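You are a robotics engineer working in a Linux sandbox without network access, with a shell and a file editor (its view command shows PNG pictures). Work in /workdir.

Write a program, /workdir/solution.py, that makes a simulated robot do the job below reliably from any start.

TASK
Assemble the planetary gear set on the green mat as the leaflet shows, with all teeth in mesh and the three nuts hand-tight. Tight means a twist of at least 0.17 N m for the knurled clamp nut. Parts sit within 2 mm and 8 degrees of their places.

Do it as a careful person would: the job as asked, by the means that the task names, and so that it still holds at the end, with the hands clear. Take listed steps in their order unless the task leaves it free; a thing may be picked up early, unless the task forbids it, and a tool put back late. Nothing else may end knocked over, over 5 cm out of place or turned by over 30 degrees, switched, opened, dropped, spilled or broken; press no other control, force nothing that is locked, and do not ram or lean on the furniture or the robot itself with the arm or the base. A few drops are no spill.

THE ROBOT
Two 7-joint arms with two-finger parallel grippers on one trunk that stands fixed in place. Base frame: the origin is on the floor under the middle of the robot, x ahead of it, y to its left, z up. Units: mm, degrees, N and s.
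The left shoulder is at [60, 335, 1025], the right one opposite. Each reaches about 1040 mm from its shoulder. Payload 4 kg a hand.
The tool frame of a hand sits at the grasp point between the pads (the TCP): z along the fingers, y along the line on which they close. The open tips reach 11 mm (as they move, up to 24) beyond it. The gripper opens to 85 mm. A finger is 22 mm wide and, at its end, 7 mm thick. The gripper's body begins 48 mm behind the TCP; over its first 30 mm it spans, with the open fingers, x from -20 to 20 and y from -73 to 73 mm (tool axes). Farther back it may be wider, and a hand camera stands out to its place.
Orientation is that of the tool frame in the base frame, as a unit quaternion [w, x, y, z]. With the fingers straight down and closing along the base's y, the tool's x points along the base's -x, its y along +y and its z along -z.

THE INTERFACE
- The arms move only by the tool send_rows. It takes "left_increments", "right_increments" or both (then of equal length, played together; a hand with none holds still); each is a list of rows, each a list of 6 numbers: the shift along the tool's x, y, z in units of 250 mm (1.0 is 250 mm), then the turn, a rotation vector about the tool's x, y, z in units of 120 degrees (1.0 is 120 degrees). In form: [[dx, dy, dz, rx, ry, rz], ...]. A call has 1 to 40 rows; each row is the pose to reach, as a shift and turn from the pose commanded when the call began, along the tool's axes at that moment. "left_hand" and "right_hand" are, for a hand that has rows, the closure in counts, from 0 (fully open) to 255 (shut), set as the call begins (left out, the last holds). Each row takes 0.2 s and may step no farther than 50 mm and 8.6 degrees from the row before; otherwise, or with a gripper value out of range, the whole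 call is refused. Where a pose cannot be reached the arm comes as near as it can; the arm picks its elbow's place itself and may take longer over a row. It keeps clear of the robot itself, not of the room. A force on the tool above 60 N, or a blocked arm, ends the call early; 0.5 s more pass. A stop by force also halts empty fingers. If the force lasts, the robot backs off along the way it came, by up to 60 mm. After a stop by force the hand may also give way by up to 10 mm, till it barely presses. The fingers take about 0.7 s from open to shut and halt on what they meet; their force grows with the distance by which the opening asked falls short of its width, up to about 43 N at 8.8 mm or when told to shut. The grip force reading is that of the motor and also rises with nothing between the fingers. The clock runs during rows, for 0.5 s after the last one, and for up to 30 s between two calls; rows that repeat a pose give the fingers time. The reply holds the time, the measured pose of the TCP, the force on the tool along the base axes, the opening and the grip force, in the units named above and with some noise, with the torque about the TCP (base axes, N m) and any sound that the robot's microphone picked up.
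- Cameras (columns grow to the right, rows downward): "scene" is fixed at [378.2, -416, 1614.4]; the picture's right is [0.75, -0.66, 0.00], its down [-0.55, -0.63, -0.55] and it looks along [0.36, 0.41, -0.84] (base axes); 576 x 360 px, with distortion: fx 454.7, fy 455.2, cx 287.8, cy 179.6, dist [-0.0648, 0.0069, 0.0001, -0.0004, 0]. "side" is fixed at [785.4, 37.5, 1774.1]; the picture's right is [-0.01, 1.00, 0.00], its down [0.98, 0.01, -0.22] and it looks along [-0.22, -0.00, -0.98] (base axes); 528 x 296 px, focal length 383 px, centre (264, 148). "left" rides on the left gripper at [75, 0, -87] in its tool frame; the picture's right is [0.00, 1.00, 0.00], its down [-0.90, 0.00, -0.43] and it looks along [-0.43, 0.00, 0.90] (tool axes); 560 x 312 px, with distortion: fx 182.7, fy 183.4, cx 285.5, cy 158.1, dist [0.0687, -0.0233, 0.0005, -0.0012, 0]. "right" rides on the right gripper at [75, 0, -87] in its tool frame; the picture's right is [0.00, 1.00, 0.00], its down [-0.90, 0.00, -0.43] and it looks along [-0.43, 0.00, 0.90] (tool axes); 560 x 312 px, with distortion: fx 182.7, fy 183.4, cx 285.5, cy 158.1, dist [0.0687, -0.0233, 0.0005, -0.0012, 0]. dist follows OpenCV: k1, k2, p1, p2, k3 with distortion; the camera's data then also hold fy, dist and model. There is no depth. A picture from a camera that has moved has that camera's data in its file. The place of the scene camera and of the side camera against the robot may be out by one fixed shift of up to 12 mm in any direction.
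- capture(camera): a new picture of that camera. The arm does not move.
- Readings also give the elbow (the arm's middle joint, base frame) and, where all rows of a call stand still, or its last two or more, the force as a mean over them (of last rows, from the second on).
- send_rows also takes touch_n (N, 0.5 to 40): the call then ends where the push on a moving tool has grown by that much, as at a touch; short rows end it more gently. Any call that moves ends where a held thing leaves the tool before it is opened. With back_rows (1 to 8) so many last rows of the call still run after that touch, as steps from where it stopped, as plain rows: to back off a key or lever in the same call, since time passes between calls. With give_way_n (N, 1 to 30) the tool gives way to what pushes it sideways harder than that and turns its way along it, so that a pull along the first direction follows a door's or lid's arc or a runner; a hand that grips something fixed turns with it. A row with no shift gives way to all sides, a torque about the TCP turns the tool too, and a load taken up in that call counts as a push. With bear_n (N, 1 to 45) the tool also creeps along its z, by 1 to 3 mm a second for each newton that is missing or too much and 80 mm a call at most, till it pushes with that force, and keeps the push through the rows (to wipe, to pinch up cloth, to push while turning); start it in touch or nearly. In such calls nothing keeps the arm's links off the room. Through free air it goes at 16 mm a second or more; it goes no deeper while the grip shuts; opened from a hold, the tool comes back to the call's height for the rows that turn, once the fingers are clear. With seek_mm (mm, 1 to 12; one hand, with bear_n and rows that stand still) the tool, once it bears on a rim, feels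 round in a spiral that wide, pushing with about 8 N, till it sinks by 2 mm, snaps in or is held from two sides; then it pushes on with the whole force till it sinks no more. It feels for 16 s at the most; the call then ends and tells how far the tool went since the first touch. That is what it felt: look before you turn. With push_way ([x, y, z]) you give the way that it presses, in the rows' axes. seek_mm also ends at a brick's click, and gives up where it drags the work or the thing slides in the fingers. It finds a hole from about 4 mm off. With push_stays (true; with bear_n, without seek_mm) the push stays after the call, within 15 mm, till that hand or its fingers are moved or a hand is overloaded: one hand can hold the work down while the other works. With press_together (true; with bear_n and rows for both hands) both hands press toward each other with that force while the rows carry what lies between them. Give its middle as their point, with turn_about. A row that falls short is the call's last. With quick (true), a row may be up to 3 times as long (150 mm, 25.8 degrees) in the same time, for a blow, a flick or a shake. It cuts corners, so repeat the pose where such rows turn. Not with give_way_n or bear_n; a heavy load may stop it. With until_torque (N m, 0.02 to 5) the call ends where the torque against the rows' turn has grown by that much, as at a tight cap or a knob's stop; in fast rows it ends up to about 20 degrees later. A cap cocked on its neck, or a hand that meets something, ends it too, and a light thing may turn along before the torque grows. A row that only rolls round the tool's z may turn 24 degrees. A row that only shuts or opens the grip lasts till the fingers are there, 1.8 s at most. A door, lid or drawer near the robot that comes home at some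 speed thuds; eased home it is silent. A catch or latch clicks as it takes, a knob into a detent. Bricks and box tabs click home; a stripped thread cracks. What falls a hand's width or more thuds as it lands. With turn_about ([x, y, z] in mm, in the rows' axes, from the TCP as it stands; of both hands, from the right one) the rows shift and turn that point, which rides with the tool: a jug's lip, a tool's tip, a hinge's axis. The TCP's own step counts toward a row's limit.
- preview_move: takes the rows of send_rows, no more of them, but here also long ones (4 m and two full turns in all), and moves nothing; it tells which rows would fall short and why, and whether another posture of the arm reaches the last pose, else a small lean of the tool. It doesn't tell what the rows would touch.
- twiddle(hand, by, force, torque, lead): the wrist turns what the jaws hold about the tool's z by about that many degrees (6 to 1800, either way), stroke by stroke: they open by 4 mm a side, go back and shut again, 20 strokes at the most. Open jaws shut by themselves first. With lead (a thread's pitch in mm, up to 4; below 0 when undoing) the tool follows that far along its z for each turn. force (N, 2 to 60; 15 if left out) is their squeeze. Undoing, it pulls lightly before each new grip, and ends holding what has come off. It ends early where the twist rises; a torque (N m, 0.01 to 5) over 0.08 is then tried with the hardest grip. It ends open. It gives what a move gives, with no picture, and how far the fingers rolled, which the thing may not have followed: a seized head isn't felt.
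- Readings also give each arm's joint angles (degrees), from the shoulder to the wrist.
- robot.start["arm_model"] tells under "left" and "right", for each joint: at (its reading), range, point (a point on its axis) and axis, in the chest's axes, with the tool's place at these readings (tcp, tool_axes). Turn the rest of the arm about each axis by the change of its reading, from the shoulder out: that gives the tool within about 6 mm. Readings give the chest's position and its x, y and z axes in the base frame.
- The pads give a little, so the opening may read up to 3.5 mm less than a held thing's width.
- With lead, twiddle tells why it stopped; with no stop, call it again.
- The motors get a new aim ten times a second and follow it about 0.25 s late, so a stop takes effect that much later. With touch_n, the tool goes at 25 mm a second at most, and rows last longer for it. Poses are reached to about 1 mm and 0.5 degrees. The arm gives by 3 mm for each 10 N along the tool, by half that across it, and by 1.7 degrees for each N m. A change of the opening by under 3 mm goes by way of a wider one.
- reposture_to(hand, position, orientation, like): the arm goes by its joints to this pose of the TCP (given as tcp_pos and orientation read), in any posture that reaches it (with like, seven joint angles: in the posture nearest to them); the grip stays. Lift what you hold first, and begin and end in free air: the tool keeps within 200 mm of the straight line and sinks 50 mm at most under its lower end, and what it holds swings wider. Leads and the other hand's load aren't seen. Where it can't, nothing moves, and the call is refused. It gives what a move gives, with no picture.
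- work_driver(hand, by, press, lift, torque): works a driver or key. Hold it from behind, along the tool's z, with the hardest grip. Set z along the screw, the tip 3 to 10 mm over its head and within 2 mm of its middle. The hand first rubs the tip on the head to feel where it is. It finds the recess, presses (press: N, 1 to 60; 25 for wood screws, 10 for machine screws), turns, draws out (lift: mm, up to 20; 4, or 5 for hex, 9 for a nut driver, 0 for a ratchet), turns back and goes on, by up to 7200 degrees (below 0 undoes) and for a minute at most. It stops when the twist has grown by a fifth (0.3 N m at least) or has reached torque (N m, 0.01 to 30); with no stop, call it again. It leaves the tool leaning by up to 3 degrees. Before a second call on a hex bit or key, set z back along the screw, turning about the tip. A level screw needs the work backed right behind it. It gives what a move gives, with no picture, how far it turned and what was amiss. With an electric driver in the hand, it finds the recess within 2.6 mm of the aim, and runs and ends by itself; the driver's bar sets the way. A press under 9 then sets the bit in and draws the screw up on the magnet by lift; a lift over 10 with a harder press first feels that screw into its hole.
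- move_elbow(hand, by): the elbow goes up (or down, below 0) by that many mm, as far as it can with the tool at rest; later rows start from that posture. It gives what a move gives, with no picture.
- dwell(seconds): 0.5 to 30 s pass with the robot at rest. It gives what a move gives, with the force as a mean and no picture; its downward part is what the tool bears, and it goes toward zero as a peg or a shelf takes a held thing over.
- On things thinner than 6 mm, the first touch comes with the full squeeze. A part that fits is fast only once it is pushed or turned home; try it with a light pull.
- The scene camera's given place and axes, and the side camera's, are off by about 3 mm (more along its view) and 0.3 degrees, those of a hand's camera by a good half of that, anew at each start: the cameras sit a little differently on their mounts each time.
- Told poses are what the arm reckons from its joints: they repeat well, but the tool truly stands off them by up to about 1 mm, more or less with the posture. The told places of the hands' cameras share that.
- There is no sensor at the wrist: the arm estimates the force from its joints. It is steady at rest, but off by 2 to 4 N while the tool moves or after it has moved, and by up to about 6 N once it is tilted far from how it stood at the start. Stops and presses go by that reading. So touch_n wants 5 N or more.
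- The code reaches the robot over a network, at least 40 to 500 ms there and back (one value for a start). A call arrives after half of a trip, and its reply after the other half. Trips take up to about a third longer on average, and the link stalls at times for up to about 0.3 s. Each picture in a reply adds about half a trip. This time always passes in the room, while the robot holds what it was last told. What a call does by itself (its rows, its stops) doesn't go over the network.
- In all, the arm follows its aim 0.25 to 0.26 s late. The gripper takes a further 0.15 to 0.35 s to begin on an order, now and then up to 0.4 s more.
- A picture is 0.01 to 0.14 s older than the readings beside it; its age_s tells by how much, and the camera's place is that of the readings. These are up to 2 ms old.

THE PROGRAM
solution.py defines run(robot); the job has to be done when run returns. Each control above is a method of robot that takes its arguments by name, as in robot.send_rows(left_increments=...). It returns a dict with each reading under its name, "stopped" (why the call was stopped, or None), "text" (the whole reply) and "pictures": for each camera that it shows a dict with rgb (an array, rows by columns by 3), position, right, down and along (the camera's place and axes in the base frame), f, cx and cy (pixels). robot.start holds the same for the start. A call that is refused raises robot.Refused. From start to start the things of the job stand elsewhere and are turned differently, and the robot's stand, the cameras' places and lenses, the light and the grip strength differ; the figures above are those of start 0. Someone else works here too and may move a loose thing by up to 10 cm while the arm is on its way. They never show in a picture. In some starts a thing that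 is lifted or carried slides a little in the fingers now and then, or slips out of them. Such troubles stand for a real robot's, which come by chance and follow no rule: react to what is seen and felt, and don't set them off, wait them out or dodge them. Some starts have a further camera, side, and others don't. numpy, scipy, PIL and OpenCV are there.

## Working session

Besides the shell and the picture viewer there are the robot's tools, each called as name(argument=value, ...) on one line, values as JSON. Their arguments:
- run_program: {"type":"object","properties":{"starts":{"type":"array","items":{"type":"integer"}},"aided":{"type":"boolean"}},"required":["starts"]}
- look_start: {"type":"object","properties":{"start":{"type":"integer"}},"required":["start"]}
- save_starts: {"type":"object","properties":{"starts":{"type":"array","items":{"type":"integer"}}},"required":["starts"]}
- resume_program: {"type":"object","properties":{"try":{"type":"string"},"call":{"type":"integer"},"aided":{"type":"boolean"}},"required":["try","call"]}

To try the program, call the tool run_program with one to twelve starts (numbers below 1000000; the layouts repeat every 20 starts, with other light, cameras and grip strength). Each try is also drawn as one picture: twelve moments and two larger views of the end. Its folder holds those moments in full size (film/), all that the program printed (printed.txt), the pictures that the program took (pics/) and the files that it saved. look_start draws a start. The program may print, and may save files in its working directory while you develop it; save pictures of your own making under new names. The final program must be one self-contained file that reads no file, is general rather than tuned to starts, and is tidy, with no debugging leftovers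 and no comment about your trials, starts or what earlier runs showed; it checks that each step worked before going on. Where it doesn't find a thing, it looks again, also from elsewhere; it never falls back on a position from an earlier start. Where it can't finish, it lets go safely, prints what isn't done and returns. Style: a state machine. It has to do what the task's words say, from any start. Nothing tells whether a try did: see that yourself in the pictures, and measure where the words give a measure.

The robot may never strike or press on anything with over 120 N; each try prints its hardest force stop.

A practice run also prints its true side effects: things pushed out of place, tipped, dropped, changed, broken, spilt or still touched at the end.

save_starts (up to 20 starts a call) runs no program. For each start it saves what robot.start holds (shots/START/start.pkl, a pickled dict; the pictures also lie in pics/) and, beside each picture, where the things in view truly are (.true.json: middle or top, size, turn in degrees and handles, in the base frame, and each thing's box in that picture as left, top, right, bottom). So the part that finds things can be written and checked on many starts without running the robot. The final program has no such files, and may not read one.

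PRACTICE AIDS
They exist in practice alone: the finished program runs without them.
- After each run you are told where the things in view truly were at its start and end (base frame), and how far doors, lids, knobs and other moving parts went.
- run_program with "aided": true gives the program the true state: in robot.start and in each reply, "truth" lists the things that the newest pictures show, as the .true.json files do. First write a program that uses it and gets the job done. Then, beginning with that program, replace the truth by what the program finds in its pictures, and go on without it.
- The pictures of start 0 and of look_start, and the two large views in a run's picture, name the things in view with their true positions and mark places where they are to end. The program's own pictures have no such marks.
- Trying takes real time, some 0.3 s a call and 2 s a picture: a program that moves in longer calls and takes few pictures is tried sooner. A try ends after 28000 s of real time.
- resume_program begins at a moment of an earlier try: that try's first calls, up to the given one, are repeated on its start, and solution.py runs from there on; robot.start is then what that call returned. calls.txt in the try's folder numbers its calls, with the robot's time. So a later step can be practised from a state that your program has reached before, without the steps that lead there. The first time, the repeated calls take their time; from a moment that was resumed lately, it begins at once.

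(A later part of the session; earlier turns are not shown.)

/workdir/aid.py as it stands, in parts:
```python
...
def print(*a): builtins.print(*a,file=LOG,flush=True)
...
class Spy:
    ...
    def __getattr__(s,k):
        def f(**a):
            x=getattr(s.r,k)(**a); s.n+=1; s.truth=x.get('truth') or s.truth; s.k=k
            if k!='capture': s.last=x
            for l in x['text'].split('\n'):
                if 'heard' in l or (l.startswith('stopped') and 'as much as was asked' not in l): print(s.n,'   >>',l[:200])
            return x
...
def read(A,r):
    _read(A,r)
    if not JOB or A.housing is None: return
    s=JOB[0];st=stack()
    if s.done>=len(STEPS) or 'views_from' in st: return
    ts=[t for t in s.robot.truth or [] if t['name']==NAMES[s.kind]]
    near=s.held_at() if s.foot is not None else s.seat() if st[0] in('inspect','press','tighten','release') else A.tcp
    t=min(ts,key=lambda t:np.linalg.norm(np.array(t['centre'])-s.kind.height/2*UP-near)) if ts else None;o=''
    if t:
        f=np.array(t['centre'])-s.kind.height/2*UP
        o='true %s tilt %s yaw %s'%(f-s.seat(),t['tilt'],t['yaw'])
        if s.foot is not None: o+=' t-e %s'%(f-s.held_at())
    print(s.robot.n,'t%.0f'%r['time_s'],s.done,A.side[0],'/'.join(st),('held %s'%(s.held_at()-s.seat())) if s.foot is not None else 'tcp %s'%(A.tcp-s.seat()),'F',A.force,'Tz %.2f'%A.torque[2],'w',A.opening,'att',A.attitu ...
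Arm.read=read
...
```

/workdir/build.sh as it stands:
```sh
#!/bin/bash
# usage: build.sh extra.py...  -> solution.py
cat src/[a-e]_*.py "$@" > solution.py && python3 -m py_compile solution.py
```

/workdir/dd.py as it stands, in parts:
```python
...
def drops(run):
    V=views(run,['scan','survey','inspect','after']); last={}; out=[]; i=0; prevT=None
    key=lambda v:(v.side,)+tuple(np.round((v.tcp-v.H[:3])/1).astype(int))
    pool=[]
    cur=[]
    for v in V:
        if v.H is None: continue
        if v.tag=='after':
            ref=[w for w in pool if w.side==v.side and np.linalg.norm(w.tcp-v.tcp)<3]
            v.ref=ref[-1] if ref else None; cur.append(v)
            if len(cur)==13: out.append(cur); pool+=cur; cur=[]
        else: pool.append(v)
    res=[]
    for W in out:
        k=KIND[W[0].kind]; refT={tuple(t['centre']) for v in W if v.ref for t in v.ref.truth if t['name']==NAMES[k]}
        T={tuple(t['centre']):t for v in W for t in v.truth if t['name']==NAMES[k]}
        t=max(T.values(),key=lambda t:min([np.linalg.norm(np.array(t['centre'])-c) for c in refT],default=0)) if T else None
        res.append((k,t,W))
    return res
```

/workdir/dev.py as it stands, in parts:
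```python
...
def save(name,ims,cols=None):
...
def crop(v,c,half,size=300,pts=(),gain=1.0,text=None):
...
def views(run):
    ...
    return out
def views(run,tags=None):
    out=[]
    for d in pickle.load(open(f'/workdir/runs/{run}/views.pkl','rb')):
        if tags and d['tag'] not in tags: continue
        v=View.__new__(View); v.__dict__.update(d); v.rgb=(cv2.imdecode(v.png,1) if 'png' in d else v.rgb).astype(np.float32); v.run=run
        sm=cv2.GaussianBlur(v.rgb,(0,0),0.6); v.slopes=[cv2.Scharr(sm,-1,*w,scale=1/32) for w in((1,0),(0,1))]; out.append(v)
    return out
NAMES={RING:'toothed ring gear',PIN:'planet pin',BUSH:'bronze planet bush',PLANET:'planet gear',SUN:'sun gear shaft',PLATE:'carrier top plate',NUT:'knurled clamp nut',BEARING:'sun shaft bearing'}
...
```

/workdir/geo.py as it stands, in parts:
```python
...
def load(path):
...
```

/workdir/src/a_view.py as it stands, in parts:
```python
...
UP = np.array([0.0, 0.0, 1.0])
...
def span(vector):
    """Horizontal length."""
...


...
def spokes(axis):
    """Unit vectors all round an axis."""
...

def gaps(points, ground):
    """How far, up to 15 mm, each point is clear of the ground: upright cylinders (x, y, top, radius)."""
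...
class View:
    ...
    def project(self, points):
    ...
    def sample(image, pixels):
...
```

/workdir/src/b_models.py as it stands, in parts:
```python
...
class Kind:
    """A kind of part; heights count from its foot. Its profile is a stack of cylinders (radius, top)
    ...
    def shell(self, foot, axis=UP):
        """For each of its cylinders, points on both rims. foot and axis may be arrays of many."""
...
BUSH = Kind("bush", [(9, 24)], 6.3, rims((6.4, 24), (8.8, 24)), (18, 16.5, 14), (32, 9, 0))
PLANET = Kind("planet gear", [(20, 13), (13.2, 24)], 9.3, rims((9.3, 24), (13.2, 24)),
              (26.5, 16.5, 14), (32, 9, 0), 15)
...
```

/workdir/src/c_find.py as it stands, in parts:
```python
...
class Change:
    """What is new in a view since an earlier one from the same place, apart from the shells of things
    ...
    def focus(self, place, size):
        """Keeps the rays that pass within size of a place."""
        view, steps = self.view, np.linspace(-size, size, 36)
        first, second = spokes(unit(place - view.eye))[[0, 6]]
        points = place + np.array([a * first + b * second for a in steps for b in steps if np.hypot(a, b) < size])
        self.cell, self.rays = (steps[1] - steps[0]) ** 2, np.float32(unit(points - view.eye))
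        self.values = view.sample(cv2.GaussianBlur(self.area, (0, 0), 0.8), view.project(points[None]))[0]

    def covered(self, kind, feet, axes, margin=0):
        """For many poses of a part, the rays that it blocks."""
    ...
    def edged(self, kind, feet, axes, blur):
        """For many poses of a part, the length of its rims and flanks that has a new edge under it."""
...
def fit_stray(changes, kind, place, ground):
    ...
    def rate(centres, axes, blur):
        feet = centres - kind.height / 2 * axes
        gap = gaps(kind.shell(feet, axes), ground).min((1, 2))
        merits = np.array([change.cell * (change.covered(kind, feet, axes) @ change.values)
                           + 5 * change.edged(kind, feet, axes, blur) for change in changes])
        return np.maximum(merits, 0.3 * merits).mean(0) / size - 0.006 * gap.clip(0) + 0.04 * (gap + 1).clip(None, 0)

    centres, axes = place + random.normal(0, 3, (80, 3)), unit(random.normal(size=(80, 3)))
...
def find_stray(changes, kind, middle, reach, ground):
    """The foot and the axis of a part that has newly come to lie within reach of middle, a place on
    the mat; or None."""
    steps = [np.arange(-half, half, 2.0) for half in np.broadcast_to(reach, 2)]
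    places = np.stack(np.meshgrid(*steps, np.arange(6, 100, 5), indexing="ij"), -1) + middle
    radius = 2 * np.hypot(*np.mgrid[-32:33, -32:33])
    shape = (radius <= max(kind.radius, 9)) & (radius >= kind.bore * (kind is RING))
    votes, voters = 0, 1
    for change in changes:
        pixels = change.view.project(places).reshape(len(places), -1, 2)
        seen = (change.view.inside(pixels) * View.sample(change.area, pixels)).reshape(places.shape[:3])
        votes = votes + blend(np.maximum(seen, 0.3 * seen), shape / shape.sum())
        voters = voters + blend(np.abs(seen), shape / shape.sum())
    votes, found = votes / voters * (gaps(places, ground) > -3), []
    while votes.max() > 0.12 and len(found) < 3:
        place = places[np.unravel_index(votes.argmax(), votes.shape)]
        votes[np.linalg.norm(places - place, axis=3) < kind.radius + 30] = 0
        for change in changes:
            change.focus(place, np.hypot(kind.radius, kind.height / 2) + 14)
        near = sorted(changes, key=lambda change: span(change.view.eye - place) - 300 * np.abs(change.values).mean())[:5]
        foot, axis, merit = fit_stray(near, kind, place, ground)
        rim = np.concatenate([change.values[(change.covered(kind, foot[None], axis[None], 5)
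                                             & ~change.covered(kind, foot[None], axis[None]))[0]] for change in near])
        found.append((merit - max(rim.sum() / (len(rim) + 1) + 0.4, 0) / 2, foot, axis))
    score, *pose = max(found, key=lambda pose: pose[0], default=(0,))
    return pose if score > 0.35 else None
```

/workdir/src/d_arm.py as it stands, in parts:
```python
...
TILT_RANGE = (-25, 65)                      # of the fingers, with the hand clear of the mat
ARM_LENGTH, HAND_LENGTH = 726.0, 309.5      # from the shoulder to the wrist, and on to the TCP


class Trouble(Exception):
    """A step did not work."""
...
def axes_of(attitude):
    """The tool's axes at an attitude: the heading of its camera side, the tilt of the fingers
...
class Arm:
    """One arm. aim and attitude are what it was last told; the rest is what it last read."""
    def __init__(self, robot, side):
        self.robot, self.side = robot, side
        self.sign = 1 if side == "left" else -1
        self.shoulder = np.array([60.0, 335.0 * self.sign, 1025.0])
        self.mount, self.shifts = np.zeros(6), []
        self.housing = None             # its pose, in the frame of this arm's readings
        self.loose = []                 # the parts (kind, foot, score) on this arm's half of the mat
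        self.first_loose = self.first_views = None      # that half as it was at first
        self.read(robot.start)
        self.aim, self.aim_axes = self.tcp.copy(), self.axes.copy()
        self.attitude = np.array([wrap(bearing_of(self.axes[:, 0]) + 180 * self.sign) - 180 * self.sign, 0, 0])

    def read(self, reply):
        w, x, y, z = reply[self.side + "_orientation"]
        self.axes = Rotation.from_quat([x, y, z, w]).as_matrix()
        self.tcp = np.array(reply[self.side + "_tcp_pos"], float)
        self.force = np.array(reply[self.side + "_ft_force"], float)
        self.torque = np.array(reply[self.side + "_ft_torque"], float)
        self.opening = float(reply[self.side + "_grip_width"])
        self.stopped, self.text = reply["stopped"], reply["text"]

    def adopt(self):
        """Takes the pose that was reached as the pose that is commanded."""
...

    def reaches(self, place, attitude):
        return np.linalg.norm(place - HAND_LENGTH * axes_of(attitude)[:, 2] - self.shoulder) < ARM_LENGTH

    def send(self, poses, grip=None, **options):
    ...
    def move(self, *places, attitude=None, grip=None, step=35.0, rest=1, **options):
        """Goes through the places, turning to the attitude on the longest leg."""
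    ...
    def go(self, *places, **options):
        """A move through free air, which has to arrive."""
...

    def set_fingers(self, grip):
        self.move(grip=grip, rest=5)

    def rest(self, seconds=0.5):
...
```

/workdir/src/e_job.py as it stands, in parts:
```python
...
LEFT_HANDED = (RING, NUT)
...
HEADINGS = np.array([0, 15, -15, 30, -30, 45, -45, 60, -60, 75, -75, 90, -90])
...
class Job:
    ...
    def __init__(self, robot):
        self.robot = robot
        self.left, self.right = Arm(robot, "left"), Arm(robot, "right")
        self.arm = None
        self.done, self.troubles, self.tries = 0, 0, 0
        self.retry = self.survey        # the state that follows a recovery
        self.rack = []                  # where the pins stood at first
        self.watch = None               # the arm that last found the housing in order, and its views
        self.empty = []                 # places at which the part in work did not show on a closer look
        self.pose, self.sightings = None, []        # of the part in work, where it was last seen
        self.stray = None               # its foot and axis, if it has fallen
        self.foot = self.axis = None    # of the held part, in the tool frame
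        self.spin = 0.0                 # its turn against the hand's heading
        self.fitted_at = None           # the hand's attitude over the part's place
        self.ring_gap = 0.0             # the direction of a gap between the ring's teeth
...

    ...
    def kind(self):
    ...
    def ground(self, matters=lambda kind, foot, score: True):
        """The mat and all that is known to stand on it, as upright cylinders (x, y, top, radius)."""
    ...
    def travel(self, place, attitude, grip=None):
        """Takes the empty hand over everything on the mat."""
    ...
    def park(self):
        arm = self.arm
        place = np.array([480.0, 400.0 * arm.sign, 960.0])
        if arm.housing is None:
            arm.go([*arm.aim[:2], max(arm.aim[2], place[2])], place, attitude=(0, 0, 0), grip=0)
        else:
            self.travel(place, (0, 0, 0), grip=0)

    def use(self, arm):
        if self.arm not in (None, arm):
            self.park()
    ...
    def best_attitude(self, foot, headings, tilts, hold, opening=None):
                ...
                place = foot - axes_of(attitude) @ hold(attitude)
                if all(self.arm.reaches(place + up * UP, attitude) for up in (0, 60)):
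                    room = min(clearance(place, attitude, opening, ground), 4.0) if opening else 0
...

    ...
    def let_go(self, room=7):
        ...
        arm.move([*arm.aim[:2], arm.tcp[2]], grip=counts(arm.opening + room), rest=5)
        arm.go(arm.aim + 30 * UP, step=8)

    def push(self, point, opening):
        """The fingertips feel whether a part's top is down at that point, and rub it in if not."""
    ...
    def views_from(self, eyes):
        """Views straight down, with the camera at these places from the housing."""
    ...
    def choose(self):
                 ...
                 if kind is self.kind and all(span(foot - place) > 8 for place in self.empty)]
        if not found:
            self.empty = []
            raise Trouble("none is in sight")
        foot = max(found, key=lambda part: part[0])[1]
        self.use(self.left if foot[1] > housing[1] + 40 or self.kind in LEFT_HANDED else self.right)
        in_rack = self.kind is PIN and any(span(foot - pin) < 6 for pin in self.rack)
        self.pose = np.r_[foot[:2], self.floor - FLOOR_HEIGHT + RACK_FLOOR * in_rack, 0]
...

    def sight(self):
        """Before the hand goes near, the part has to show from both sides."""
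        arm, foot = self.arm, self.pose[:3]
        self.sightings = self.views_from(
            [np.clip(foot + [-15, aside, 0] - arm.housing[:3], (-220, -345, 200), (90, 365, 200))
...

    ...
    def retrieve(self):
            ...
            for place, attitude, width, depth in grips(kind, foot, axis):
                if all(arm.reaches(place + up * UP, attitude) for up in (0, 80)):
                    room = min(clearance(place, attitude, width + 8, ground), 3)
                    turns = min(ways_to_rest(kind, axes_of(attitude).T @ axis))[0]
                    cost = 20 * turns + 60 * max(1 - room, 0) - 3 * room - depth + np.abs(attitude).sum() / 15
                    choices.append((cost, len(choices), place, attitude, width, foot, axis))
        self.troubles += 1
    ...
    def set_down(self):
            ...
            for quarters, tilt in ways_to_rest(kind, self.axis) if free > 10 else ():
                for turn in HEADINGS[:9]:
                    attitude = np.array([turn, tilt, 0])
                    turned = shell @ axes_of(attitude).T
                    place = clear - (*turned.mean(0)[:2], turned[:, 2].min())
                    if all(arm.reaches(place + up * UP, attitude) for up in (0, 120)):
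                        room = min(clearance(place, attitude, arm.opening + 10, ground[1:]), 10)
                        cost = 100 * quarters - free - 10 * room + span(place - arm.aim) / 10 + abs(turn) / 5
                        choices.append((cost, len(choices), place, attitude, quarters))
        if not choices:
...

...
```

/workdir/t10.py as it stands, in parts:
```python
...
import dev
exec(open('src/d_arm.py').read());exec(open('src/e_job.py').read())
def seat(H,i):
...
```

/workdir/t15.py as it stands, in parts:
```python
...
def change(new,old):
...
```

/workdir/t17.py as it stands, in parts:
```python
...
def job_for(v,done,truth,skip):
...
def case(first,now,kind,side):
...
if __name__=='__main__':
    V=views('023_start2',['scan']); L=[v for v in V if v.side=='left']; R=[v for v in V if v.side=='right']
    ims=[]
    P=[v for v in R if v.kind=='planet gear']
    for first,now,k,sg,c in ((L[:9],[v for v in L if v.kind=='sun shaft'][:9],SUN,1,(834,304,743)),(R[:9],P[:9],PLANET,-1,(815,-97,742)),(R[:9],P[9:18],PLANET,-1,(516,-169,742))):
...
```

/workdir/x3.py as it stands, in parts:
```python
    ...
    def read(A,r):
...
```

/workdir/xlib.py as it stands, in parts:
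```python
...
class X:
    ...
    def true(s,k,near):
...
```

View /workdir/v/a.png

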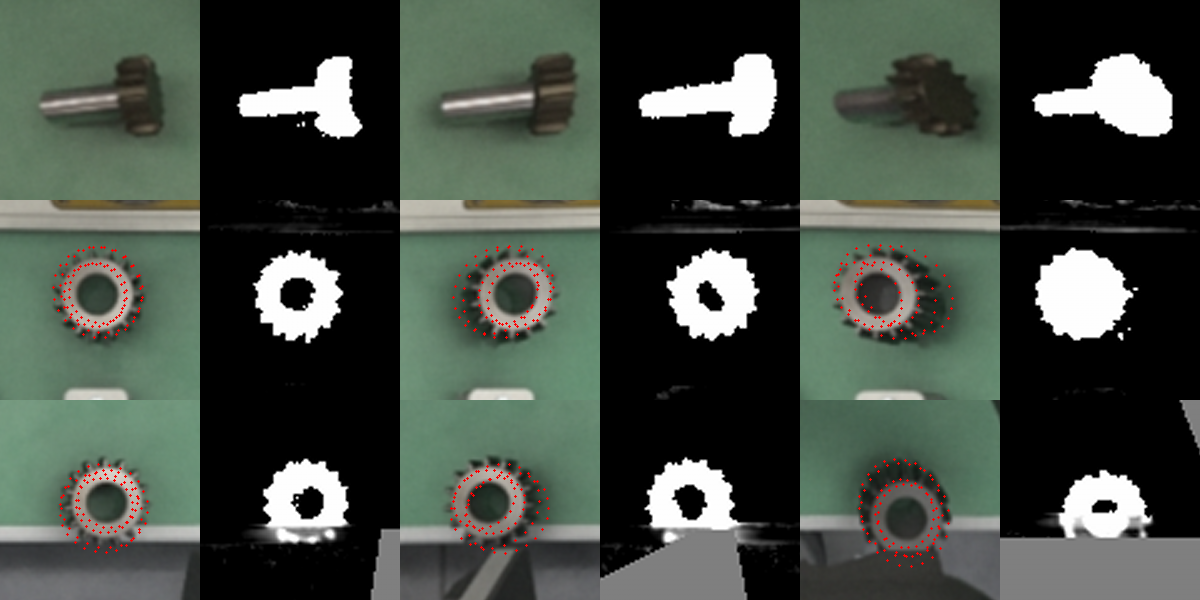

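```bash
cd /workdir; python3 - <<'E'
from t17 import *
V=views('023_start2',['scan']); R=[v for v in V if v.side=='right']
P=[v for v in R if v.kind=='planet gear']
for now,c in ((P[:9],(815,-97,742)),(P[9:18],(516,-169,742))):
    C,p=case(R[:9],now,PLANET,-1); c=np.array(c,float); kind=PLANET
    for ch in C: ch.focus(c,38)
    C=[ch for ch in C if np.abs(ch.values).mean()>.5]
    size = np.pi / 2 * (kind.radius ** 2 - kind.bore ** 2 + sum(r * (high - low) for r, low, high in kind.stack))
    for name,f,a in [('fit',*p)]+[('true%+d'%dz,c+(12+dz)*UP+[-.5,0,0],-UP) for dz in (0,2,4,8)]+[('up%+d'%dz,c-(12-dz)*UP,UP) for dz in (0,4,8)]:
        print(name,np.array([ch.cell*(ch.covered(kind,f[None],a[None])@ch.values)[0]/size for ch in C]),np.array([5*ch.edged(kind,f[None],a[None],.6)[0]/size for ch in C]))
E
```

```text
    cand [814.98 -96.18 750.99] -> [816.41 -96.91 748.56] 20 0.42 5
planet gear [([663.0, -185.0, 742.0], 0), ([665.0, -270.0, 742.0], 0), ([815.0, -97.0, 742.0], 180)] -> [816.41 -96.91 748.56] 20
fit [-0.02  0.14  0.09  0.46  0.67  0.41] [-0.19 -0.03 -0.14  0.32  0.15  0.09]
true+0 [-0.03  0.15  0.1   0.49  0.59  0.53] [-0.16 -0.16 -0.18 -0.01  0.19 -0.  ]
true+2 [0.02 0.18 0.13 0.52 0.58 0.52] [-0.15 -0.16 -0.2   0.02  0.19 -0.01]
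true+4 [0.06 0.22 0.18 0.51 0.56 0.52] [-0.13 -0.15 -0.17 -0.01  0.19 -0.05]
true+8 [0.14 0.29 0.26 0.49 0.53 0.46] [-0.18  0.04 -0.12 -0.01  0.11  0.02]
up+0 [-0.23 -0.03 -0.12  0.27  0.55  0.23] [-0.19 -0.17 -0.21  0.17  0.22  0.12]
up+4 [-0.13  0.04 -0.04  0.4   0.63  0.37] [-0.21 -0.12 -0.17  0.28  0.15  0.1 ]
up+8 [-0.04  0.11  0.06  0.53  0.67  0.49] [-0.16 -0.12 -0.18  0.15  0.08 -0.  ]
    cand [ 512.98 -170.18  750.99] -> [ 514.   -169.61  747.64] 19 0.50 5
planet gear [([663.0, -185.0, 742.0], 0), ([665.0, -270.0, 742.0], 0), ([516.0, -169.0, 742.0], 180)] -> [ 514.   -169.61  747.64] 19
fit [0.6  0.55 0.4  0.31] [0.07 0.26 0.21 0.2 ]
true+0 [0.63 0.56 0.41 0.32] [0.08 0.19 0.05 0.02]
true+2 [0.63 0.55 0.42 0.35] [0.06 0.21 0.05 0.01]
true+4 [0.57 0.53 0.43 0.39] [-0.01  0.21  0.05  0.05]
true+8 [0.5  0.5  0.39 0.42] [0.05 0.17 0.03 0.09]
up+0 [0.38 0.51 0.29 0.13] [0.15 0.23 0.22 0.06]
up+4 [0.52 0.54 0.39 0.2 ] [0.09 0.18 0.19 0.05]
up+8 [0.59 0.58 0.45 0.27] [-0.02  0.18  0.01  0.04]
```

```bash
cd /workdir; python3 - <<'E'
import re
p='src/c_find.py'; s=open(p).read()
s=s.replace('''        feet = centres - kind.height / 2 * axes
        gap = gaps(kind.shell(feet, axes), ground).min((1, 2))
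''','''        feet = centres - kind.height / 2 * axes
        shells = kind.shell(feet, axes).reshape(len(feet), -1, 3)
        gap, sides = gaps(shells, ground), (shells - centres[:, None]) @ spokes(UP)[::4].T > -2.5
        unsupported = np.where(sides, gap[..., None], 15).min(1).max(1).clip(0)
''')
s=s.replace('''        return np.maximum(merits, 0.3 * merits).mean(0) / size - 0.006 * gap.clip(0) + 0.04 * (gap + 1).clip(None, 0)
''','''        sunk = (-1 - gap.min(1)).clip(0)
        return np.maximum(merits, 0.3 * merits).mean(0) / size - 0.008 * unsupported - 0.04 * sunk
''')
s=s.replace('''        near = sorted(changes, key=lambda change: span(change.view.eye - place) - 300 * np.abs(change.values).mean())[:5]
''','''        near = sorted(changes, key=lambda change: span(change.view.eye - place) - 300 * change.sight)[:5]
        near = [change for rank, change in enumerate(near) if rank < 3 or change.sight > 0.7]
''')
s=s.replace('''        self.values = view.sample(cv2.GaussianBlur(self.area, (0, 0), 0.8), view.project(points[None]))[0]
''','''        self.values = view.sample(cv2.GaussianBlur(self.area, (0, 0), 0.8), view.project(points[None]))[0]
        self.sight = np.abs(self.values).mean()
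''')
open(p,'w').write(s)
p='src/b_models.py'; s=open(p).read()
s=s.replace('[(20, 13), (13.2, 24)], 9.3','[(15, 0.5), (20, 13), (13.2, 24)], 9.3')
open(p,'w').write(s)
E
cat > t16.py <<'E'
from dd import *
from t17 import job_for
import time,sys,dev
ims=[]
for r in [a for a in sys.argv[1:] if '=' not in a]:
    for k,t,W in drops(r):
        c=np.array(t['centre'],float); H=W[0].H[:3]; sg=1 if W[0].side=='left' else -1
        if c[2]<700 or (c[1]-H[1])*sg<-70: continue
        k=dev.__dict__[[n for n in('RING','PIN','BUSH','PLANET','SUN','PLATE','NUT','BEARING') if dev.__dict__[n].name==k.name][0]]
        now={tuple(x['centre']) for v in W for x in v.truth}
        blind=[]
        for v in W:
            for x in (v.ref.truth if v.ref else []):
                kk=[q for q in NAMES if NAMES[q]==x['name']][0]
                if x['tilt']<3 and min(np.linalg.norm(np.array(x['centre'])-n) for n in now)>3: blind.append(kk.shell(np.array(x['centre'])-kk.height/2*UP))
        if span(c-H)<95:
            V=[v for v in W[9:] if v.ref]; mid=H-[0,0,34]; reach=110; known=[]
        else:
            V=W[:9]; mid=H+[10,25+195*sg,-34]; reach=(250,220); known=[Kind('',[(62,45)],0,None).shell(H)]
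        if not V: print('no ref'); continue
        t0=time.time();C=[Change(v,v.ref,blind,known) for v in V];p=find_stray(C,k,mid,reach,job_for(W[0],1,[],k).ground())
        print(r[-2:],k.name,np.int32(t['centre']),t['tilt'],'->',*([None] if p is None else ((p[0]+k.height/2*p[1]-c).round(1),round(np.degrees(np.arccos(p[1][2]))))),'%.0fs'%(time.time()-t0))
        for v in sorted(V,key=lambda v:span(v.eye-c))[:2]:
            ims.append(crop(v,c,32,150,[] if p is None else [k.shell(*p).reshape(-1,3)]))
save('v/a%s.png'%r[-2:],ims,10)
E
export OMP_NUM_THREADS=1 OPENBLAS_NUM_THREADS=1; (python3 t17.py;  python3 t16.py 022_start10) > o1 2>&1 & python3 t16.py 022_start11 > o2 2>&1; wait; cat o1 o2
```

```text
bash: line 181:  5359 Killed                     python3 t17.py
    cand [670.5  -61.38 736.2 ] -> [676.17 -63.43 736.61] 88 1.07 4
    cand [644.5  -89.38 746.2 ] -> [631.43 -88.43 744.1 ] 116 0.03 5
    cand [658.5  -41.38 821.2 ] -> [661.35 -40.07 827.36] 13 -0.03 3
10 planet pin [676 -63 736] 90 -> [ 0.2 -0.4  0.6] 88 9s
    cand [692.5  -51.38 746.2 ] -> [687.8  -51.59 739.9 ] 89 1.45 3
    cand [676.5  -43.38 781.2 ] -> [687.1  -48.45 742.94] 90 1.17 3
    cand [658.5  -69.38 736.2 ] -> [667.34 -65.41 738.84] 89 0.28 3
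10 bush [688 -52 739] 90 -> [-0.2  0.4  0.9] 89 4s
    cand [746.5   30.62 766.2 ] -> [744.1   31.11 787.49] 40 1.05 4
    cand [744.5   30.62 816.2 ] -> [744.1   31.02 787.75] 41 0.85 3
10 planet gear [744  30 786] 41 -> [0.1 1.1 1.5] 40 5s
    cand [694.5   48.62 771.2 ] -> [692.2   59.92 771.78] 91 0.86 4
10 planet pin [693  59 770] 90 -> [-0.8  0.9  1.8] 91 2s
    cand [694.5  -53.38 756.2 ] -> [695.38 -59.64 757.23] 18 1.06 4
    cand [690.5  -83.38 796.2 ] -> [695.66 -71.17 761.65] 78 0.32 3
    cand [694.5  -31.38 801.2 ] -> [692.33 -41.22 794.13] 81 0.12 3
10 planet gear [696 -62 757] 15 -> [-0.6  2.4  0.2] 18 11s
    cand [684.5   36.62 771.2 ] -> [687.41  37.48 777.44] 30 1.43 4
    cand [682.5   52.62 816.2 ] -> [687.5   37.58 784.74] 137 0.52 3
10 bearing [688  36 777] 30 -> [-0.6  1.5  0.4] 30 3s
    cand [646.71 388.9  745.53] -> [646.87 400.05 743.65] 100 0.73 5
    cand [582.71 138.9  740.53] -> [581.38 140.25 758.11] 11 -0.03 5
    cand [694.71 264.9  755.53] -> [687.39 267.42 759.08] 15 0.01 4
10 sun shaft [648 399 743] 103 -> [-1.1  1.   0.7] 100 11s
    cand [ 696.5  -127.38  741.2 ] -> [ 695.67 -129.1   741.61] 91 1.57 4
    cand [ 672.5  -325.38  741.2 ] -> [ 674.5  -329.49  740.98] 105 0.21 5
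10 bush [ 696 -129  739] 90 -> [-0.3 -0.1  2.6] 91 8s
    cand [685.74 -50.01 740.04] -> [692.73 -58.78 737.52] 95 1.00 4
    cand [643.74 -88.01 745.04] -> [631.39 -88.81 743.71] 118 0.03 5
    cand [695.74 -74.01 765.04] -> [692.29 -58.31 737.78] 86 0.65 4
11 planet pin [694 -59 736] 90 -> [-1.3  0.2  1.5] 95 187s
    cand [ 563.74 -228.01  740.04] -> [ 563.56 -228.59  740.07] 90 1.58 4
    cand [ 549.74 -192.01  825.04] -> [ 552.88 -214.61  794.72] 109 -0.05 3
    cand [ 563.74 -202.01  770.04] -> [ 561.96 -224.02  750.21] 92 0.37 4
11 bush [ 565 -229  739] 90 -> [-1.4  0.4  1.1] 90 7s
    cand [ 807.74 -196.01  740.04] -> [ 806.45 -194.71  743.39] 4 0.99 3
11 planet gear [ 808 -195  742] 0 -> [-1.5  0.3  1.4] 4 6s
    cand [726.92 261.91 755.95] -> [727.87 261.03 744.53] 2 1.07 4
11 clamp nut [728 261 743] 0 -> [-0.1  0.   1.5] 2 6s
    cand [719.74 -66.01 745.04] -> [720.25 -60.82 743.95] 118 0.94 4
    cand [745.74 -92.01 745.04] -> [734.43 -84.2  743.45] 63 0.02 5
    cand [727.74 -86.01 780.04] -> [718.56 -65.93 750.97] 126 0.31 4
11 planet pin [722 -61 744] 115 -> [-1.7  0.2 -0. ] 118 8s
    cand [682.92 231.91 755.95] -> [683.2  231.4  744.01] 1 1.01 4
11 clamp nut [684 231 743] 0 -> [-0.8  0.4  1. ] 1 7s
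    cand [725.74  51.99 775.04] -> [725.65  54.44 785.92] 92 0.80 4
11 planet gear [727  55 784] 90 -> [-1.4 -0.6  1.9] 92 4s
    cand [ 829.74 -284.01  745.04] -> [ 831.67 -285.69  737.73] 11 1.08 3
    cand [ 817.74 -256.01  780.04] -> [ 824.63 -269.25  760.91] 112 0.18 3
11 bearing [ 832 -285  736] 180 -> [-0.3 -0.7  1.7] 11 7s
    cand [580.92 199.91 745.95] -> [592.75 207.2  742.91] 102 0.60 4
11 sun shaft [593 208 743] 103 -> [-0.3 -0.8 -0.1] 102 5s
    cand [770.92 287.91 745.95] -> [768.65 284.38 743.49] 93 0.94 5
11 clamp nut [769 285 742] 90 -> [-0.4 -0.6  1.5] 93 5s
    cand [637.74 -22.01 760.04] -> [637.76 -22.79 752.63] 177 1.36 3
    cand [595.74 117.99 825.04] -> [595.31 125.11 815.54] 150 -0.12 3
    cand [611.74 147.99 805.04] -> [588.26 146.08 797.35] 103 -0.04 3
11 bush [639 -23 752] 0 -> [-1.2  0.2  0.6] 177 3s
```

```bash
cd /workdir; free -m; python3 - <<'E'
s=open('dev.py').read()
s=s.replace("def views(run,tags=None):\n    out=[]\n","def views(run,tags=None,limit=160):\n    out=[]\n").replace("        if tags and d['tag'] not in tags: continue\n","        if tags and d['tag'] not in tags or len(out)>=limit: continue\n")
open('dev.py','w').write(s)
s=open('dd.py').read().replace("'after']);","'after'],400);"); open('dd.py','w').write(s)
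E
python3 t17.py
```

```text
               total        used        free      shared  buff/cache   available
Mem:            3984         279        3798          13          60        3705
Swap:              0           0           0
    cand [834.39 287.85 745.53] -> [833.47 303.67 742.2 ] 102 0.53 3
    cand [636.39 409.85 735.53] -> [638.12 409.38 758.35] 11 0.03 5
sun shaft [([834.0, 304.0, 743.0], 103)] -> [833.47 303.67 742.2 ] 102
    cand [814.98 -96.18 750.99] -> [815.41 -97.66 743.74] 174 1.01 3
planet gear [([663.0, -185.0, 742.0], 0), ([665.0, -270.0, 742.0], 0), ([815.0, -97.0, 742.0], 180)] -> [815.41 -97.66 743.74] 174
    cand [ 512.98 -170.18  750.99] -> [ 515.72 -168.89  742.87] 179 0.98 3
planet gear [([663.0, -185.0, 742.0], 0), ([665.0, -270.0, 742.0], 0), ([516.0, -169.0, 742.0], 180)] -> [ 515.72 -168.89  742.87] 179
```

```bash
cd /workdir; python3 - <<'E'
p='src/d_arm.py'; s=open(p).read()
s=s.replace('''ARM_LENGTH, HAND_LENGTH = 726.0, 309.5      # from the shoulder to the wrist, and on to the TCP
''','''ARM_LENGTH, HAND_LENGTH = 726.0, 309.5      # from the shoulder to the wrist, and on to the TCP
ELBOW_UP = [-10, 20, 0, 97, 0, 61, 8]       # the joints of an arm at its home
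''')
s=s.replace('''        self.mount, self.shifts = np.zeros(6), []
''','''        self.home = np.array([480.0, 400.0 * self.sign, 960.0])
        self.mount, self.shifts = np.zeros(6), []
''')
s=s.replace('''    def reaches(self, place, attitude):
        return np.linalg.norm(place - HAND_LENGTH * axes_of(attitude)[:, 2] - self.shoulder) < ARM_LENGTH
''','''    def stretch(self, place, attitude):
        return np.linalg.norm(place - HAND_LENGTH * axes_of(attitude)[:, 2] - self.shoulder)

    def reaches(self, place, attitude, lift):
        return all(self.stretch(place + up * UP, attitude) < ARM_LENGTH for up in (0, lift))

    def strain(self, place, attitude):
        """The joints wind up where the wrist is close to the shoulder or the fingers point outward."""
        return max(500 - self.stretch(place, attitude), 0) / 3 + abs(attitude[0] + 30 * self.sign) / 5
''')
s=s.replace('''    def set_fingers(self, grip):
''','''    def unwind(self):
        """Takes an arm with a joint at its end home, into its usual posture."""
        for _ in range(8):
            if self.move([*self.aim[:2], self.home[2]], self.home, attitude=(0, 0, 0)):
                break
        self.read(self.robot.reposture_to(hand=self.side, position=self.home.tolist(), orientation=[0, 1, 0, 0],
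                                          like=ELBOW_UP))
        self.attitude = np.zeros(3)
        self.adopt()

    def set_fingers(self, grip):
''')
open(p,'w').write(s)
p='src/e_job.py'; s=open(p).read()
s=s.replace('''        place = np.array([480.0, 400.0 * arm.sign, 960.0])
        if arm.housing is None:
            arm.go([*arm.aim[:2], max(arm.aim[2], place[2])], place, attitude=(0, 0, 0), grip=0)
        else:
            self.travel(place, (0, 0, 0), grip=0)
''','''        if arm.housing is None:
            arm.go([*arm.aim[:2], max(arm.aim[2], arm.home[2])], arm.home, attitude=(0, 0, 0), grip=0)
        else:
            self.travel(arm.home, (0, 0, 0), grip=0)
''')
s=s.replace("if all(self.arm.reaches(place + up * UP, attitude) for up in (0, 60)):","if self.arm.reaches(place, attitude, 60):")
s=s.replace("if all(arm.reaches(place + up * UP, attitude) for up in (0, 80)):","if arm.reaches(place, attitude, 80):")
s=s.replace("if all(arm.reaches(place + up * UP, attitude) for up in (0, 120)):","if arm.reaches(place, attitude, 120):")
s=s.replace('''                    cost = 20 * turns + 60 * max(1 - room, 0) - 3 * room - depth + np.abs(attitude).sum() / 15
''','''                    effort = 20 * turns + arm.strain(place, attitude) / 4 + np.abs(attitude[1:]).sum() / 15
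                    cost = effort + 60 * max(1 - room, 0) - 3 * room - depth
''')
s=s.replace('''                for turn in HEADINGS[:9]:
                    attitude = np.array([turn, tilt, 0])
''','''                for turn in HEADINGS:
                    attitude = np.array([turn, tilt, 0])
''')
s=s.replace('''                        cost = 100 * quarters - free - 10 * room + span(place - arm.aim) / 10 + abs(turn) / 5
''','''                        cost = 150 * quarters - free - 10 * room + span(place - arm.aim) / 10
                        cost += arm.strain(place, attitude)
''')
s=s.replace('''        arm.go(arm.aim + 30 * UP, step=8)

    def push''','''        arm.move(arm.aim + 30 * UP, step=8)

    def push''')
s=s.replace('''        arm = self.arm
        arm.rest()
        arm.adopt()
        if self.foot is None or arm.opening < 7:
            self.let_go()
            return self.retry
        arm.go(arm.aim + 25 * UP, step=4)
        return self.set_down
''','''        arm, wound_up = self.arm, "out of reach" in self.arm.text
        arm.rest()
        arm.adopt()
        if self.foot is None or arm.opening < 7:
            self.let_go()
        else:
            arm.move(arm.aim + 25 * UP, step=4)
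        if wound_up:
            arm.unwind()
        return self.retry if self.foot is None else self.set_down
''')
s=s.replace('''        if not found:
            self.empty = []
            raise Trouble("none is in sight")
        foot = max(found, key=lambda part: part[0])[1]
        self.use(self.left if foot[1] > housing[1] + 40 or self.kind in LEFT_HANDED else self.right)
        in_rack''','''        if not found:
            self.empty, self.troubles = [], self.troubles + 2
            raise Trouble("none is in sight")
        foot = max(found, key=lambda part: part[0])[1]
        in_rack''')
s=s.replace('''        arm, foot = self.arm, self.pose[:3]
        self.sightings = self.views_from(''','''        foot = self.pose[:3]
        arm = self.left if foot[1] > self.arm.housing[1] + 40 or self.kind in LEFT_HANDED else self.right
        self.use(arm)
        self.sightings = self.views_from(''')
s=s.replace('''        self.empty = []
        return self.choose

    def give_up''','''        self.empty = []
        return self.sight

    def give_up''')
open(p,'w').write(s)
s=open('aid.py').read()
s=s.replace("'att',A.attitude.round(),o,","'att',A.attitude.round(),'q',np.int32(r[A.side+'_joint angles']),o,")
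s=s.replace("if 'heard' in l or","if 'heard' in l or 'out of reach' in l or")
open('aid.py','w').write(s)
E
cat > x4.py <<'E'

def run(robot):
    A=Arm(robot,'right'); A.attitude=np.array([0,22,0.]); A.adopt(); t=robot.start['time_s']
    _r=Arm.read
    def read(A,r):
        _r(A,r); print(r['time_s'],A.tcp,r['right_joint angles'],r['right_elbow'],A.opening,'out of reach' in A.text)
    Arm.read=read
    A.unwind(); print(A.attitude)
E
./build.sh x4.py; grep -n "self.empty.append" -B8 -A5 src/e_job.py
```

```text
328-        self.use(arm)
329-        self.sightings = self.views_from(
330-            [np.clip(foot + [-15, aside, 0] - arm.housing[:3], (-220, -345, 200), (90, 365, 200))
331-             for aside in (110 * arm.sign, -110 * arm.sign)])
332-        for score, place in spot(self.sightings, self.kind, foot, 10, 0.5)[:1]:
333-            if score > 0.4:
334-                self.pose[:3] = place
335-                return self.approach
336:        self.empty.append(foot)
337-        if any(score > 0.55 and span(place - foot) < 8 for _, place, score in self.loose):
338-            raise Trouble("it is not where it was seen")
339-        return self.choose
340-
341-    def approach(self):
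```

resume_program(try="023_start3", call=251, aided=true)

```text
start 3: the program crashed; ended at 572 s after 9 calls; force stops 0; side effects: pg pin is still touched; picture: runs/026_start3/film.png
truly, at the start (base frame, mm): toothed ring gear middle [620.0, 225.0, 737.0], turned -128.0 degrees; planet pin middle [645.0, -95.0, 755.0], turned 137.0 degrees; bronze planet bush middle [584.0, -123.0, 742.0], turned -92.0 degrees; planet gear middle [659.0, -172.0, 742.0], turned 38.0 degrees; planet pin middle [695.0, -95.0, 755.0], turned -13.0 degrees; bronze planet bush middle [686.0, -229.0, 742.0], turned 163.0 degrees; planet gear middle [686.0, -306.0, 742.0], turned 1.0 degrees; planet pin middle [745.0, -95.0, 755.0], turned 85.0 degrees; bronze planet bush middle [576.0, -27.0, 742.0], turned -140.0 degrees; planet gear middle [762.0, -166.0, 742.0], turned 129.0 degrees; sun gear shaft middle [564.0, 341.0, 757.0], turned 20.0 degrees; carrier top plate middle [771.0, 197.0, 739.0], turned -168.0 degrees; sun shaft bearing middle [735.0, -230.0, 736.0], turned 176.0 degrees; knurled clamp nut middle [620.0, 386.0, 743.0], turned -28.0 degrees; knurled clamp nut middle [785.0, 298.0, 743.0], turned 9.0 degrees; knurled clamp nut middle [827.0, 358.0, 743.0], turned 30.0 degrees
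truly, at the end (base frame, mm): toothed ring gear middle [705.0, 40.0, 771.0], turned -77.0 degrees; planet gear middle [659.0, -172.0, 742.0], turned 38.0 degrees; planet pin middle [590.0, -230.0, 751.0], turned 108.0 degrees; bronze planet bush middle [686.0, -229.0, 742.0], turned 163.0 degrees; planet gear middle [686.0, -306.0, 742.0], turned 1.0 degrees; planet pin middle [736.0, -14.0, 890.0], turned 87.0 degrees; bronze planet bush middle [576.0, -27.0, 742.0], turned -140.0 degrees; planet gear middle [762.0, -166.0, 742.0], turned 129.0 degrees; sun gear shaft middle [564.0, 341.0, 757.0], turned 20.0 degrees; carrier top plate middle [771.0, 197.0, 739.0], turned -168.0 degrees; sun shaft bearing middle [735.0, -230.0, 736.0], turned 176.0 degrees; knurled clamp nut middle [620.0, 386.0, 743.0], turned -28.0 degrees; knurled clamp nut middle [785.0, 298.0, 743.0], turned 9.0 degrees; knurled clamp nut middle [827.0, 358.0, 743.0], turned 30.0 degrees; planetary gear leaflet middle [945.0, 25.0, 863.0], turned -90.0 degrees; bronze thrust ring middle [579.0, 479.0, 734.0], turned -36.0 degrees
564.2 [737.4 -20.6 850.3] [54.3, 80.4, 95.9, 57.5, 93.2, -78.4, -175.6] [312.9, -0.0, 1089.1] 12.0 True
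565.3 [737.4 -20.8 862. ] [54.0, 79.3, 96.1, 56.9, 93.8, -79.2, -175.3] [314.0, -2.1, 1097.1] 12.0 True
566.3 [736.4 -20.3 873.3] [54.0, 78.4, 96.4, 56.4, 94.5, -79.9, -175.6] [313.1, -2.9, 1103.0] 12.0 True
567.4 [735.5 -18.3 883.4] [53.9, 77.5, 96.5, 55.6, 95.1, -80.7, -175.6] [313.1, -4.2, 1110.2] 12.0 True
568.5 [734.1 -17.6 892.9] [53.9, 76.7, 96.7, 55.2, 95.6, -81.3, -175.9] [312.2, -5.1, 1116.0] 12.0 True
569.6 [733.2 -16.  903.6] [54.0, 75.7, 96.8, 55.0, 96.0, -81.8, -175.2] [311.1, -6.0, 1123.0] 12.0 True
570.7 [732.4 -14.7 912.7] [53.7, 75.5, 98.3, 54.1, 95.2, -83.3, -175.2] [312.2, -8.0, 1123.9] 12.0 True
571.7 [732.1 -13.8 921.1] [53.5, 74.8, 98.4, 53.4, 95.7, -83.8, -175.6] [312.0, -9.9, 1129.0] 12.0 True
Traceback (most recent call last):
  File "solution.py", line 1352, in run
    A.unwind(); print(A.attitude)
    ~~~~~~~~^^
  File "solution.py", line 732, in unwind
    self.read(self.robot.reposture_to(hand=self.side, position=self.home.tolist(), orientation=[0, 1, 0, 0],
              ~~~~~~~~~~~~~~~~~~~~~~~^^^^^^^^^^^^^^^^^^^^^^^^^^^^^^^^^^^^^^^^^^^^^^^^^^^^^^^^^^^^^^^^^^^^^^^
Refused: it found no way there; nothing moved
```

```bash
cd /workdir; ls v | head -50; python3 - <<'E'
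import json,glob
for s in range(0,20):
    f=glob.glob(f'shots/{s}/pics/*scene.true.json')+glob.glob(f'shots/{s}/pics/*side.true.json')
    T={}
    for g in f:
        d=json.load(open(g)); d=d if isinstance(d,list) else d.get('things',d)
        for t in d:
            if not any(w in t['name'] for w in('planet pin','planet bush','planet gear','clamp nut','sun gear','top plate','bearing','toothed ring')): T[t['name']]=[round(x) for x in t.get('centre',t.get('middle',[]))]
    print(s,T)
E
```

```text
a.png
a10.png
a11.png
b.png
c.png
0 {}
1 {}
2 {}
3 {}
4 {}
5 {}
6 {}
7 {}
8 {}
9 {}
10 {}
11 {}
12 {}
13 {}
14 {}
15 {}
16 {}
17 {}
18 {}
19 {}
```

View /workdir/start0/pics/000_scene.png

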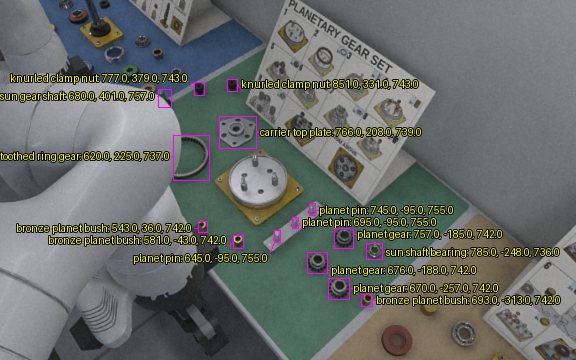

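```bash
cd /workdir; ls shots/0 shots/0/pics; python3 - <<'E'
import pickle,glob,collections,numpy as np
T=collections.defaultdict(list)
for r in glob.glob('runs/02[123]_*/views.pkl'):
    for d in pickle.load(open(r,'rb')):
        for t in d['truth'] or []:
            if t['centre'][1]>415 or t['centre'][1]<-330 or t['centre'][0]>900: T[t['name']].append((tuple(t['centre']),tuple(t.get('size',()))))
for k,v in T.items(): print(k,sorted(set(v))[:5])
E
```

```text
shots/0:
pics
start.pkl

shots/0/pics:
000_left.json
000_left.png
000_left.true.json
000_right.json
000_right.png
000_right.true.json
000_scene.json
000_scene.png
000_scene.true.json
000_side.json
000_side.png
000_side.true.json
knurled clamp nut [((904.0, 341.0, 743.0), (25.0, 25.0, 26.0))]
bronze planet bush [((985.0, 375.0, 9.0), (18.0, 18.0, 24.0))]
```

```bash
cd /workdir; python3 - <<'E'
from PIL import Image
import json
ims=[Image.open(f'shots/{s}/pics/000_side.png').convert('RGB').resize((1056,592),Image.LANCZOS) for s in (0,)]
import glob
print(glob.glob('shots/*/pics/000_side.png'))
ims[0].save('v/a.png')
E
```

```text
['shots/3/pics/000_side.png', 'shots/8/pics/000_side.png', 'shots/5/pics/000_side.png', 'shots/17/pics/000_side.png', 'shots/9/pics/000_side.png', 'shots/2/pics/000_side.png', 'shots/11/pics/000_side.png', 'shots/13/pics/000_side.png', 'shots/6/pics/000_side.png', 'shots/14/pics/000_side.png', 'shots/19/pics/000_side.png', 'shots/7/pics/000_side.png', 'shots/0/pics/000_side.png', 'shots/10/pics/000_side.png', 'shots/18/pics/000_side.png', 'shots/15/pics/000_side.png', 'shots/12/pics/000_side.png', 'shots/16/pics/000_side.png', 'shots/4/pics/000_side.png', 'shots/1/pics/000_side.png']
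```

View /workdir/v/a.png

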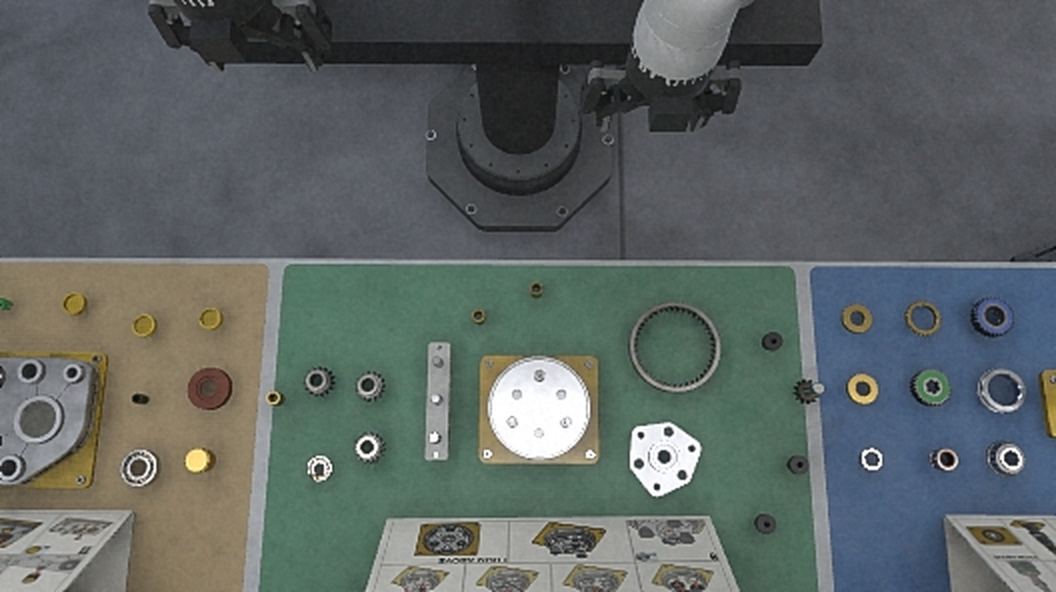

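```bash
cd /workdir; python3 - <<'E'
p='src/d_arm.py'; s=open(p).read()
a=s.index('    def unwind'); b=s.index('    def set_fingers')
s=s[:a]+'''    def unwind(self):
        """Takes an arm with a joint at its end up and home, into its usual posture."""
        for _ in range(8):
            turn, tilt, roll = self.attitude
            roll -= self.sign * (self.joints[6] - np.clip(self.joints[6], -110, 110))
            if self.move([*self.aim[:2], self.home[2]], attitude=(turn, min(tilt, 30), roll)):
                break
        self.move(self.home + [60, 0, 40], rest=0)
        self.read(self.robot.reposture_to(hand=self.side, position=self.home.tolist(), orientation=[0, 1, 0, 0],
                                          like=ELBOW_UP))
        self.attitude = np.zeros(3)
        self.adopt()

'''+s[b:]
s=s.replace('''        self.stopped, self.text''','''        self.joints = reply[self.side + "_joint angles"]
        self.stopped, self.text''')
open(p,'w').write(s)
E
./build.sh x4.py
```

```text
(no output)
```

resume_program(try="023_start3", call=251, aided=true)

```text
start 3: the program crashed; ended at 570 s after 3 calls; force stops 0; side effects: pg pin is still touched; picture: runs/027_start3/film.png
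truly, at the start (base frame, mm): toothed ring gear middle [620.0, 225.0, 737.0], turned -128.0 degrees; planet pin middle [645.0, -95.0, 755.0], turned 137.0 degrees; bronze planet bush middle [584.0, -123.0, 742.0], turned -92.0 degrees; planet gear middle [659.0, -172.0, 742.0], turned 38.0 degrees; planet pin middle [695.0, -95.0, 755.0], turned -13.0 degrees; bronze planet bush middle [686.0, -229.0, 742.0], turned 163.0 degrees; planet gear middle [686.0, -306.0, 742.0], turned 1.0 degrees; planet pin middle [745.0, -95.0, 755.0], turned 85.0 degrees; bronze planet bush middle [576.0, -27.0, 742.0], turned -140.0 degrees; planet gear middle [762.0, -166.0, 742.0], turned 129.0 degrees; sun gear shaft middle [564.0, 341.0, 757.0], turned 20.0 degrees; carrier top plate middle [771.0, 197.0, 739.0], turned -168.0 degrees; sun shaft bearing middle [735.0, -230.0, 736.0], turned 176.0 degrees; knurled clamp nut middle [620.0, 386.0, 743.0], turned -28.0 degrees; knurled clamp nut middle [785.0, 298.0, 743.0], turned 9.0 degrees; knurled clamp nut middle [827.0, 358.0, 743.0], turned 30.0 degrees
truly, at the end (base frame, mm): toothed ring gear middle [705.0, 40.0, 771.0], turned -77.0 degrees; planet gear middle [659.0, -172.0, 742.0], turned 38.0 degrees; planet pin middle [590.0, -230.0, 751.0], turned 108.0 degrees; bronze planet bush middle [686.0, -229.0, 742.0], turned 163.0 degrees; planet gear middle [686.0, -306.0, 742.0], turned 1.0 degrees; planet pin middle [547.0, -409.0, 970.0], turned 148.0 degrees; bronze planet bush middle [576.0, -27.0, 742.0], turned -140.0 degrees; sun gear shaft middle [564.0, 341.0, 757.0], turned 20.0 degrees; carrier top plate middle [771.0, 197.0, 739.0], turned -168.0 degrees; sun shaft bearing middle [735.0, -230.0,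 736.0], turned 176.0 degrees; knurled clamp nut middle [620.0, 386.0, 743.0], turned -28.0 degrees; knurled clamp nut middle [785.0, 298.0, 743.0], turned 9.0 degrees; knurled clamp nut middle [827.0, 358.0, 743.0], turned 30.0 degrees; bronze thrust ring middle [579.0, 479.0, 734.0], turned -36.0 degrees; yellow port plug middle [585.0, -410.0, 738.0], turned -90.0 degrees; yellow port plug middle [595.0, -500.0, 738.0], turned -90.0 degrees
566.0 [737.3 -20.1 960.7] [50.8, 70.6, 96.5, 47.1, 100.2, -86.1, -114.9] [321.9, -29.0, 1158.1] 12.0 False
569.5 [ 538.4 -401.4  998.9] [43.7, 51.0, 105.8, 106.8, 111.0, -84.0, -43.9] [309.0, -111.1, 1285.1] 12.0 False
Traceback (most recent call last):
  File "solution.py", line 1356, in run
    A.unwind(); print(A.attitude)
    ~~~~~~~~^^
  File "solution.py", line 736, in unwind
    self.read(self.robot.reposture_to(hand=self.side, position=self.home.tolist(), orientation=[0, 1, 0, 0],
              ~~~~~~~~~~~~~~~~~~~~~~~^^^^^^^^^^^^^^^^^^^^^^^^^^^^^^^^^^^^^^^^^^^^^^^^^^^^^^^^^^^^^^^^^^^^^^^
Refused: it found no way there; nothing moved
```

```bash
cd /workdir; python3 - <<'E'
p='src/d_arm.py'; s=open(p).read()
a=s.index('        self.move(self.home + [60, 0, 40]'); b=s.index('    def set_fingers')
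s=s[:a]+'''        self.move(self.home + [60, 0, 40], rest=0)
        axes = axes_of((0, 50, 0))
        place = self.home + HAND_LENGTH * (UP + axes[:, 2])
        self.read(self.robot.reposture_to(hand=self.side, position=place.tolist(), like=STRAIGHT_WRIST,
                                          orientation=np.roll(Rotation.from_matrix(axes).as_quat(), 1).tolist()))
        self.attitude = np.zeros(3)
        self.adopt()
        self.go(self.home, attitude=(0, 0, 0))

'''+s[b:]
s=s.replace("ELBOW_UP = [-10, 20, 0, 97, 0, 61, 8]       # the joints of an arm at its home","STRAIGHT_WRIST = [-10, 20, 0, 97, 0, 11, 8]     # joint angles, with the elbow up")
open(p,'w').write(s)
E
./build.sh x4.py
```

```text
(no output)
```

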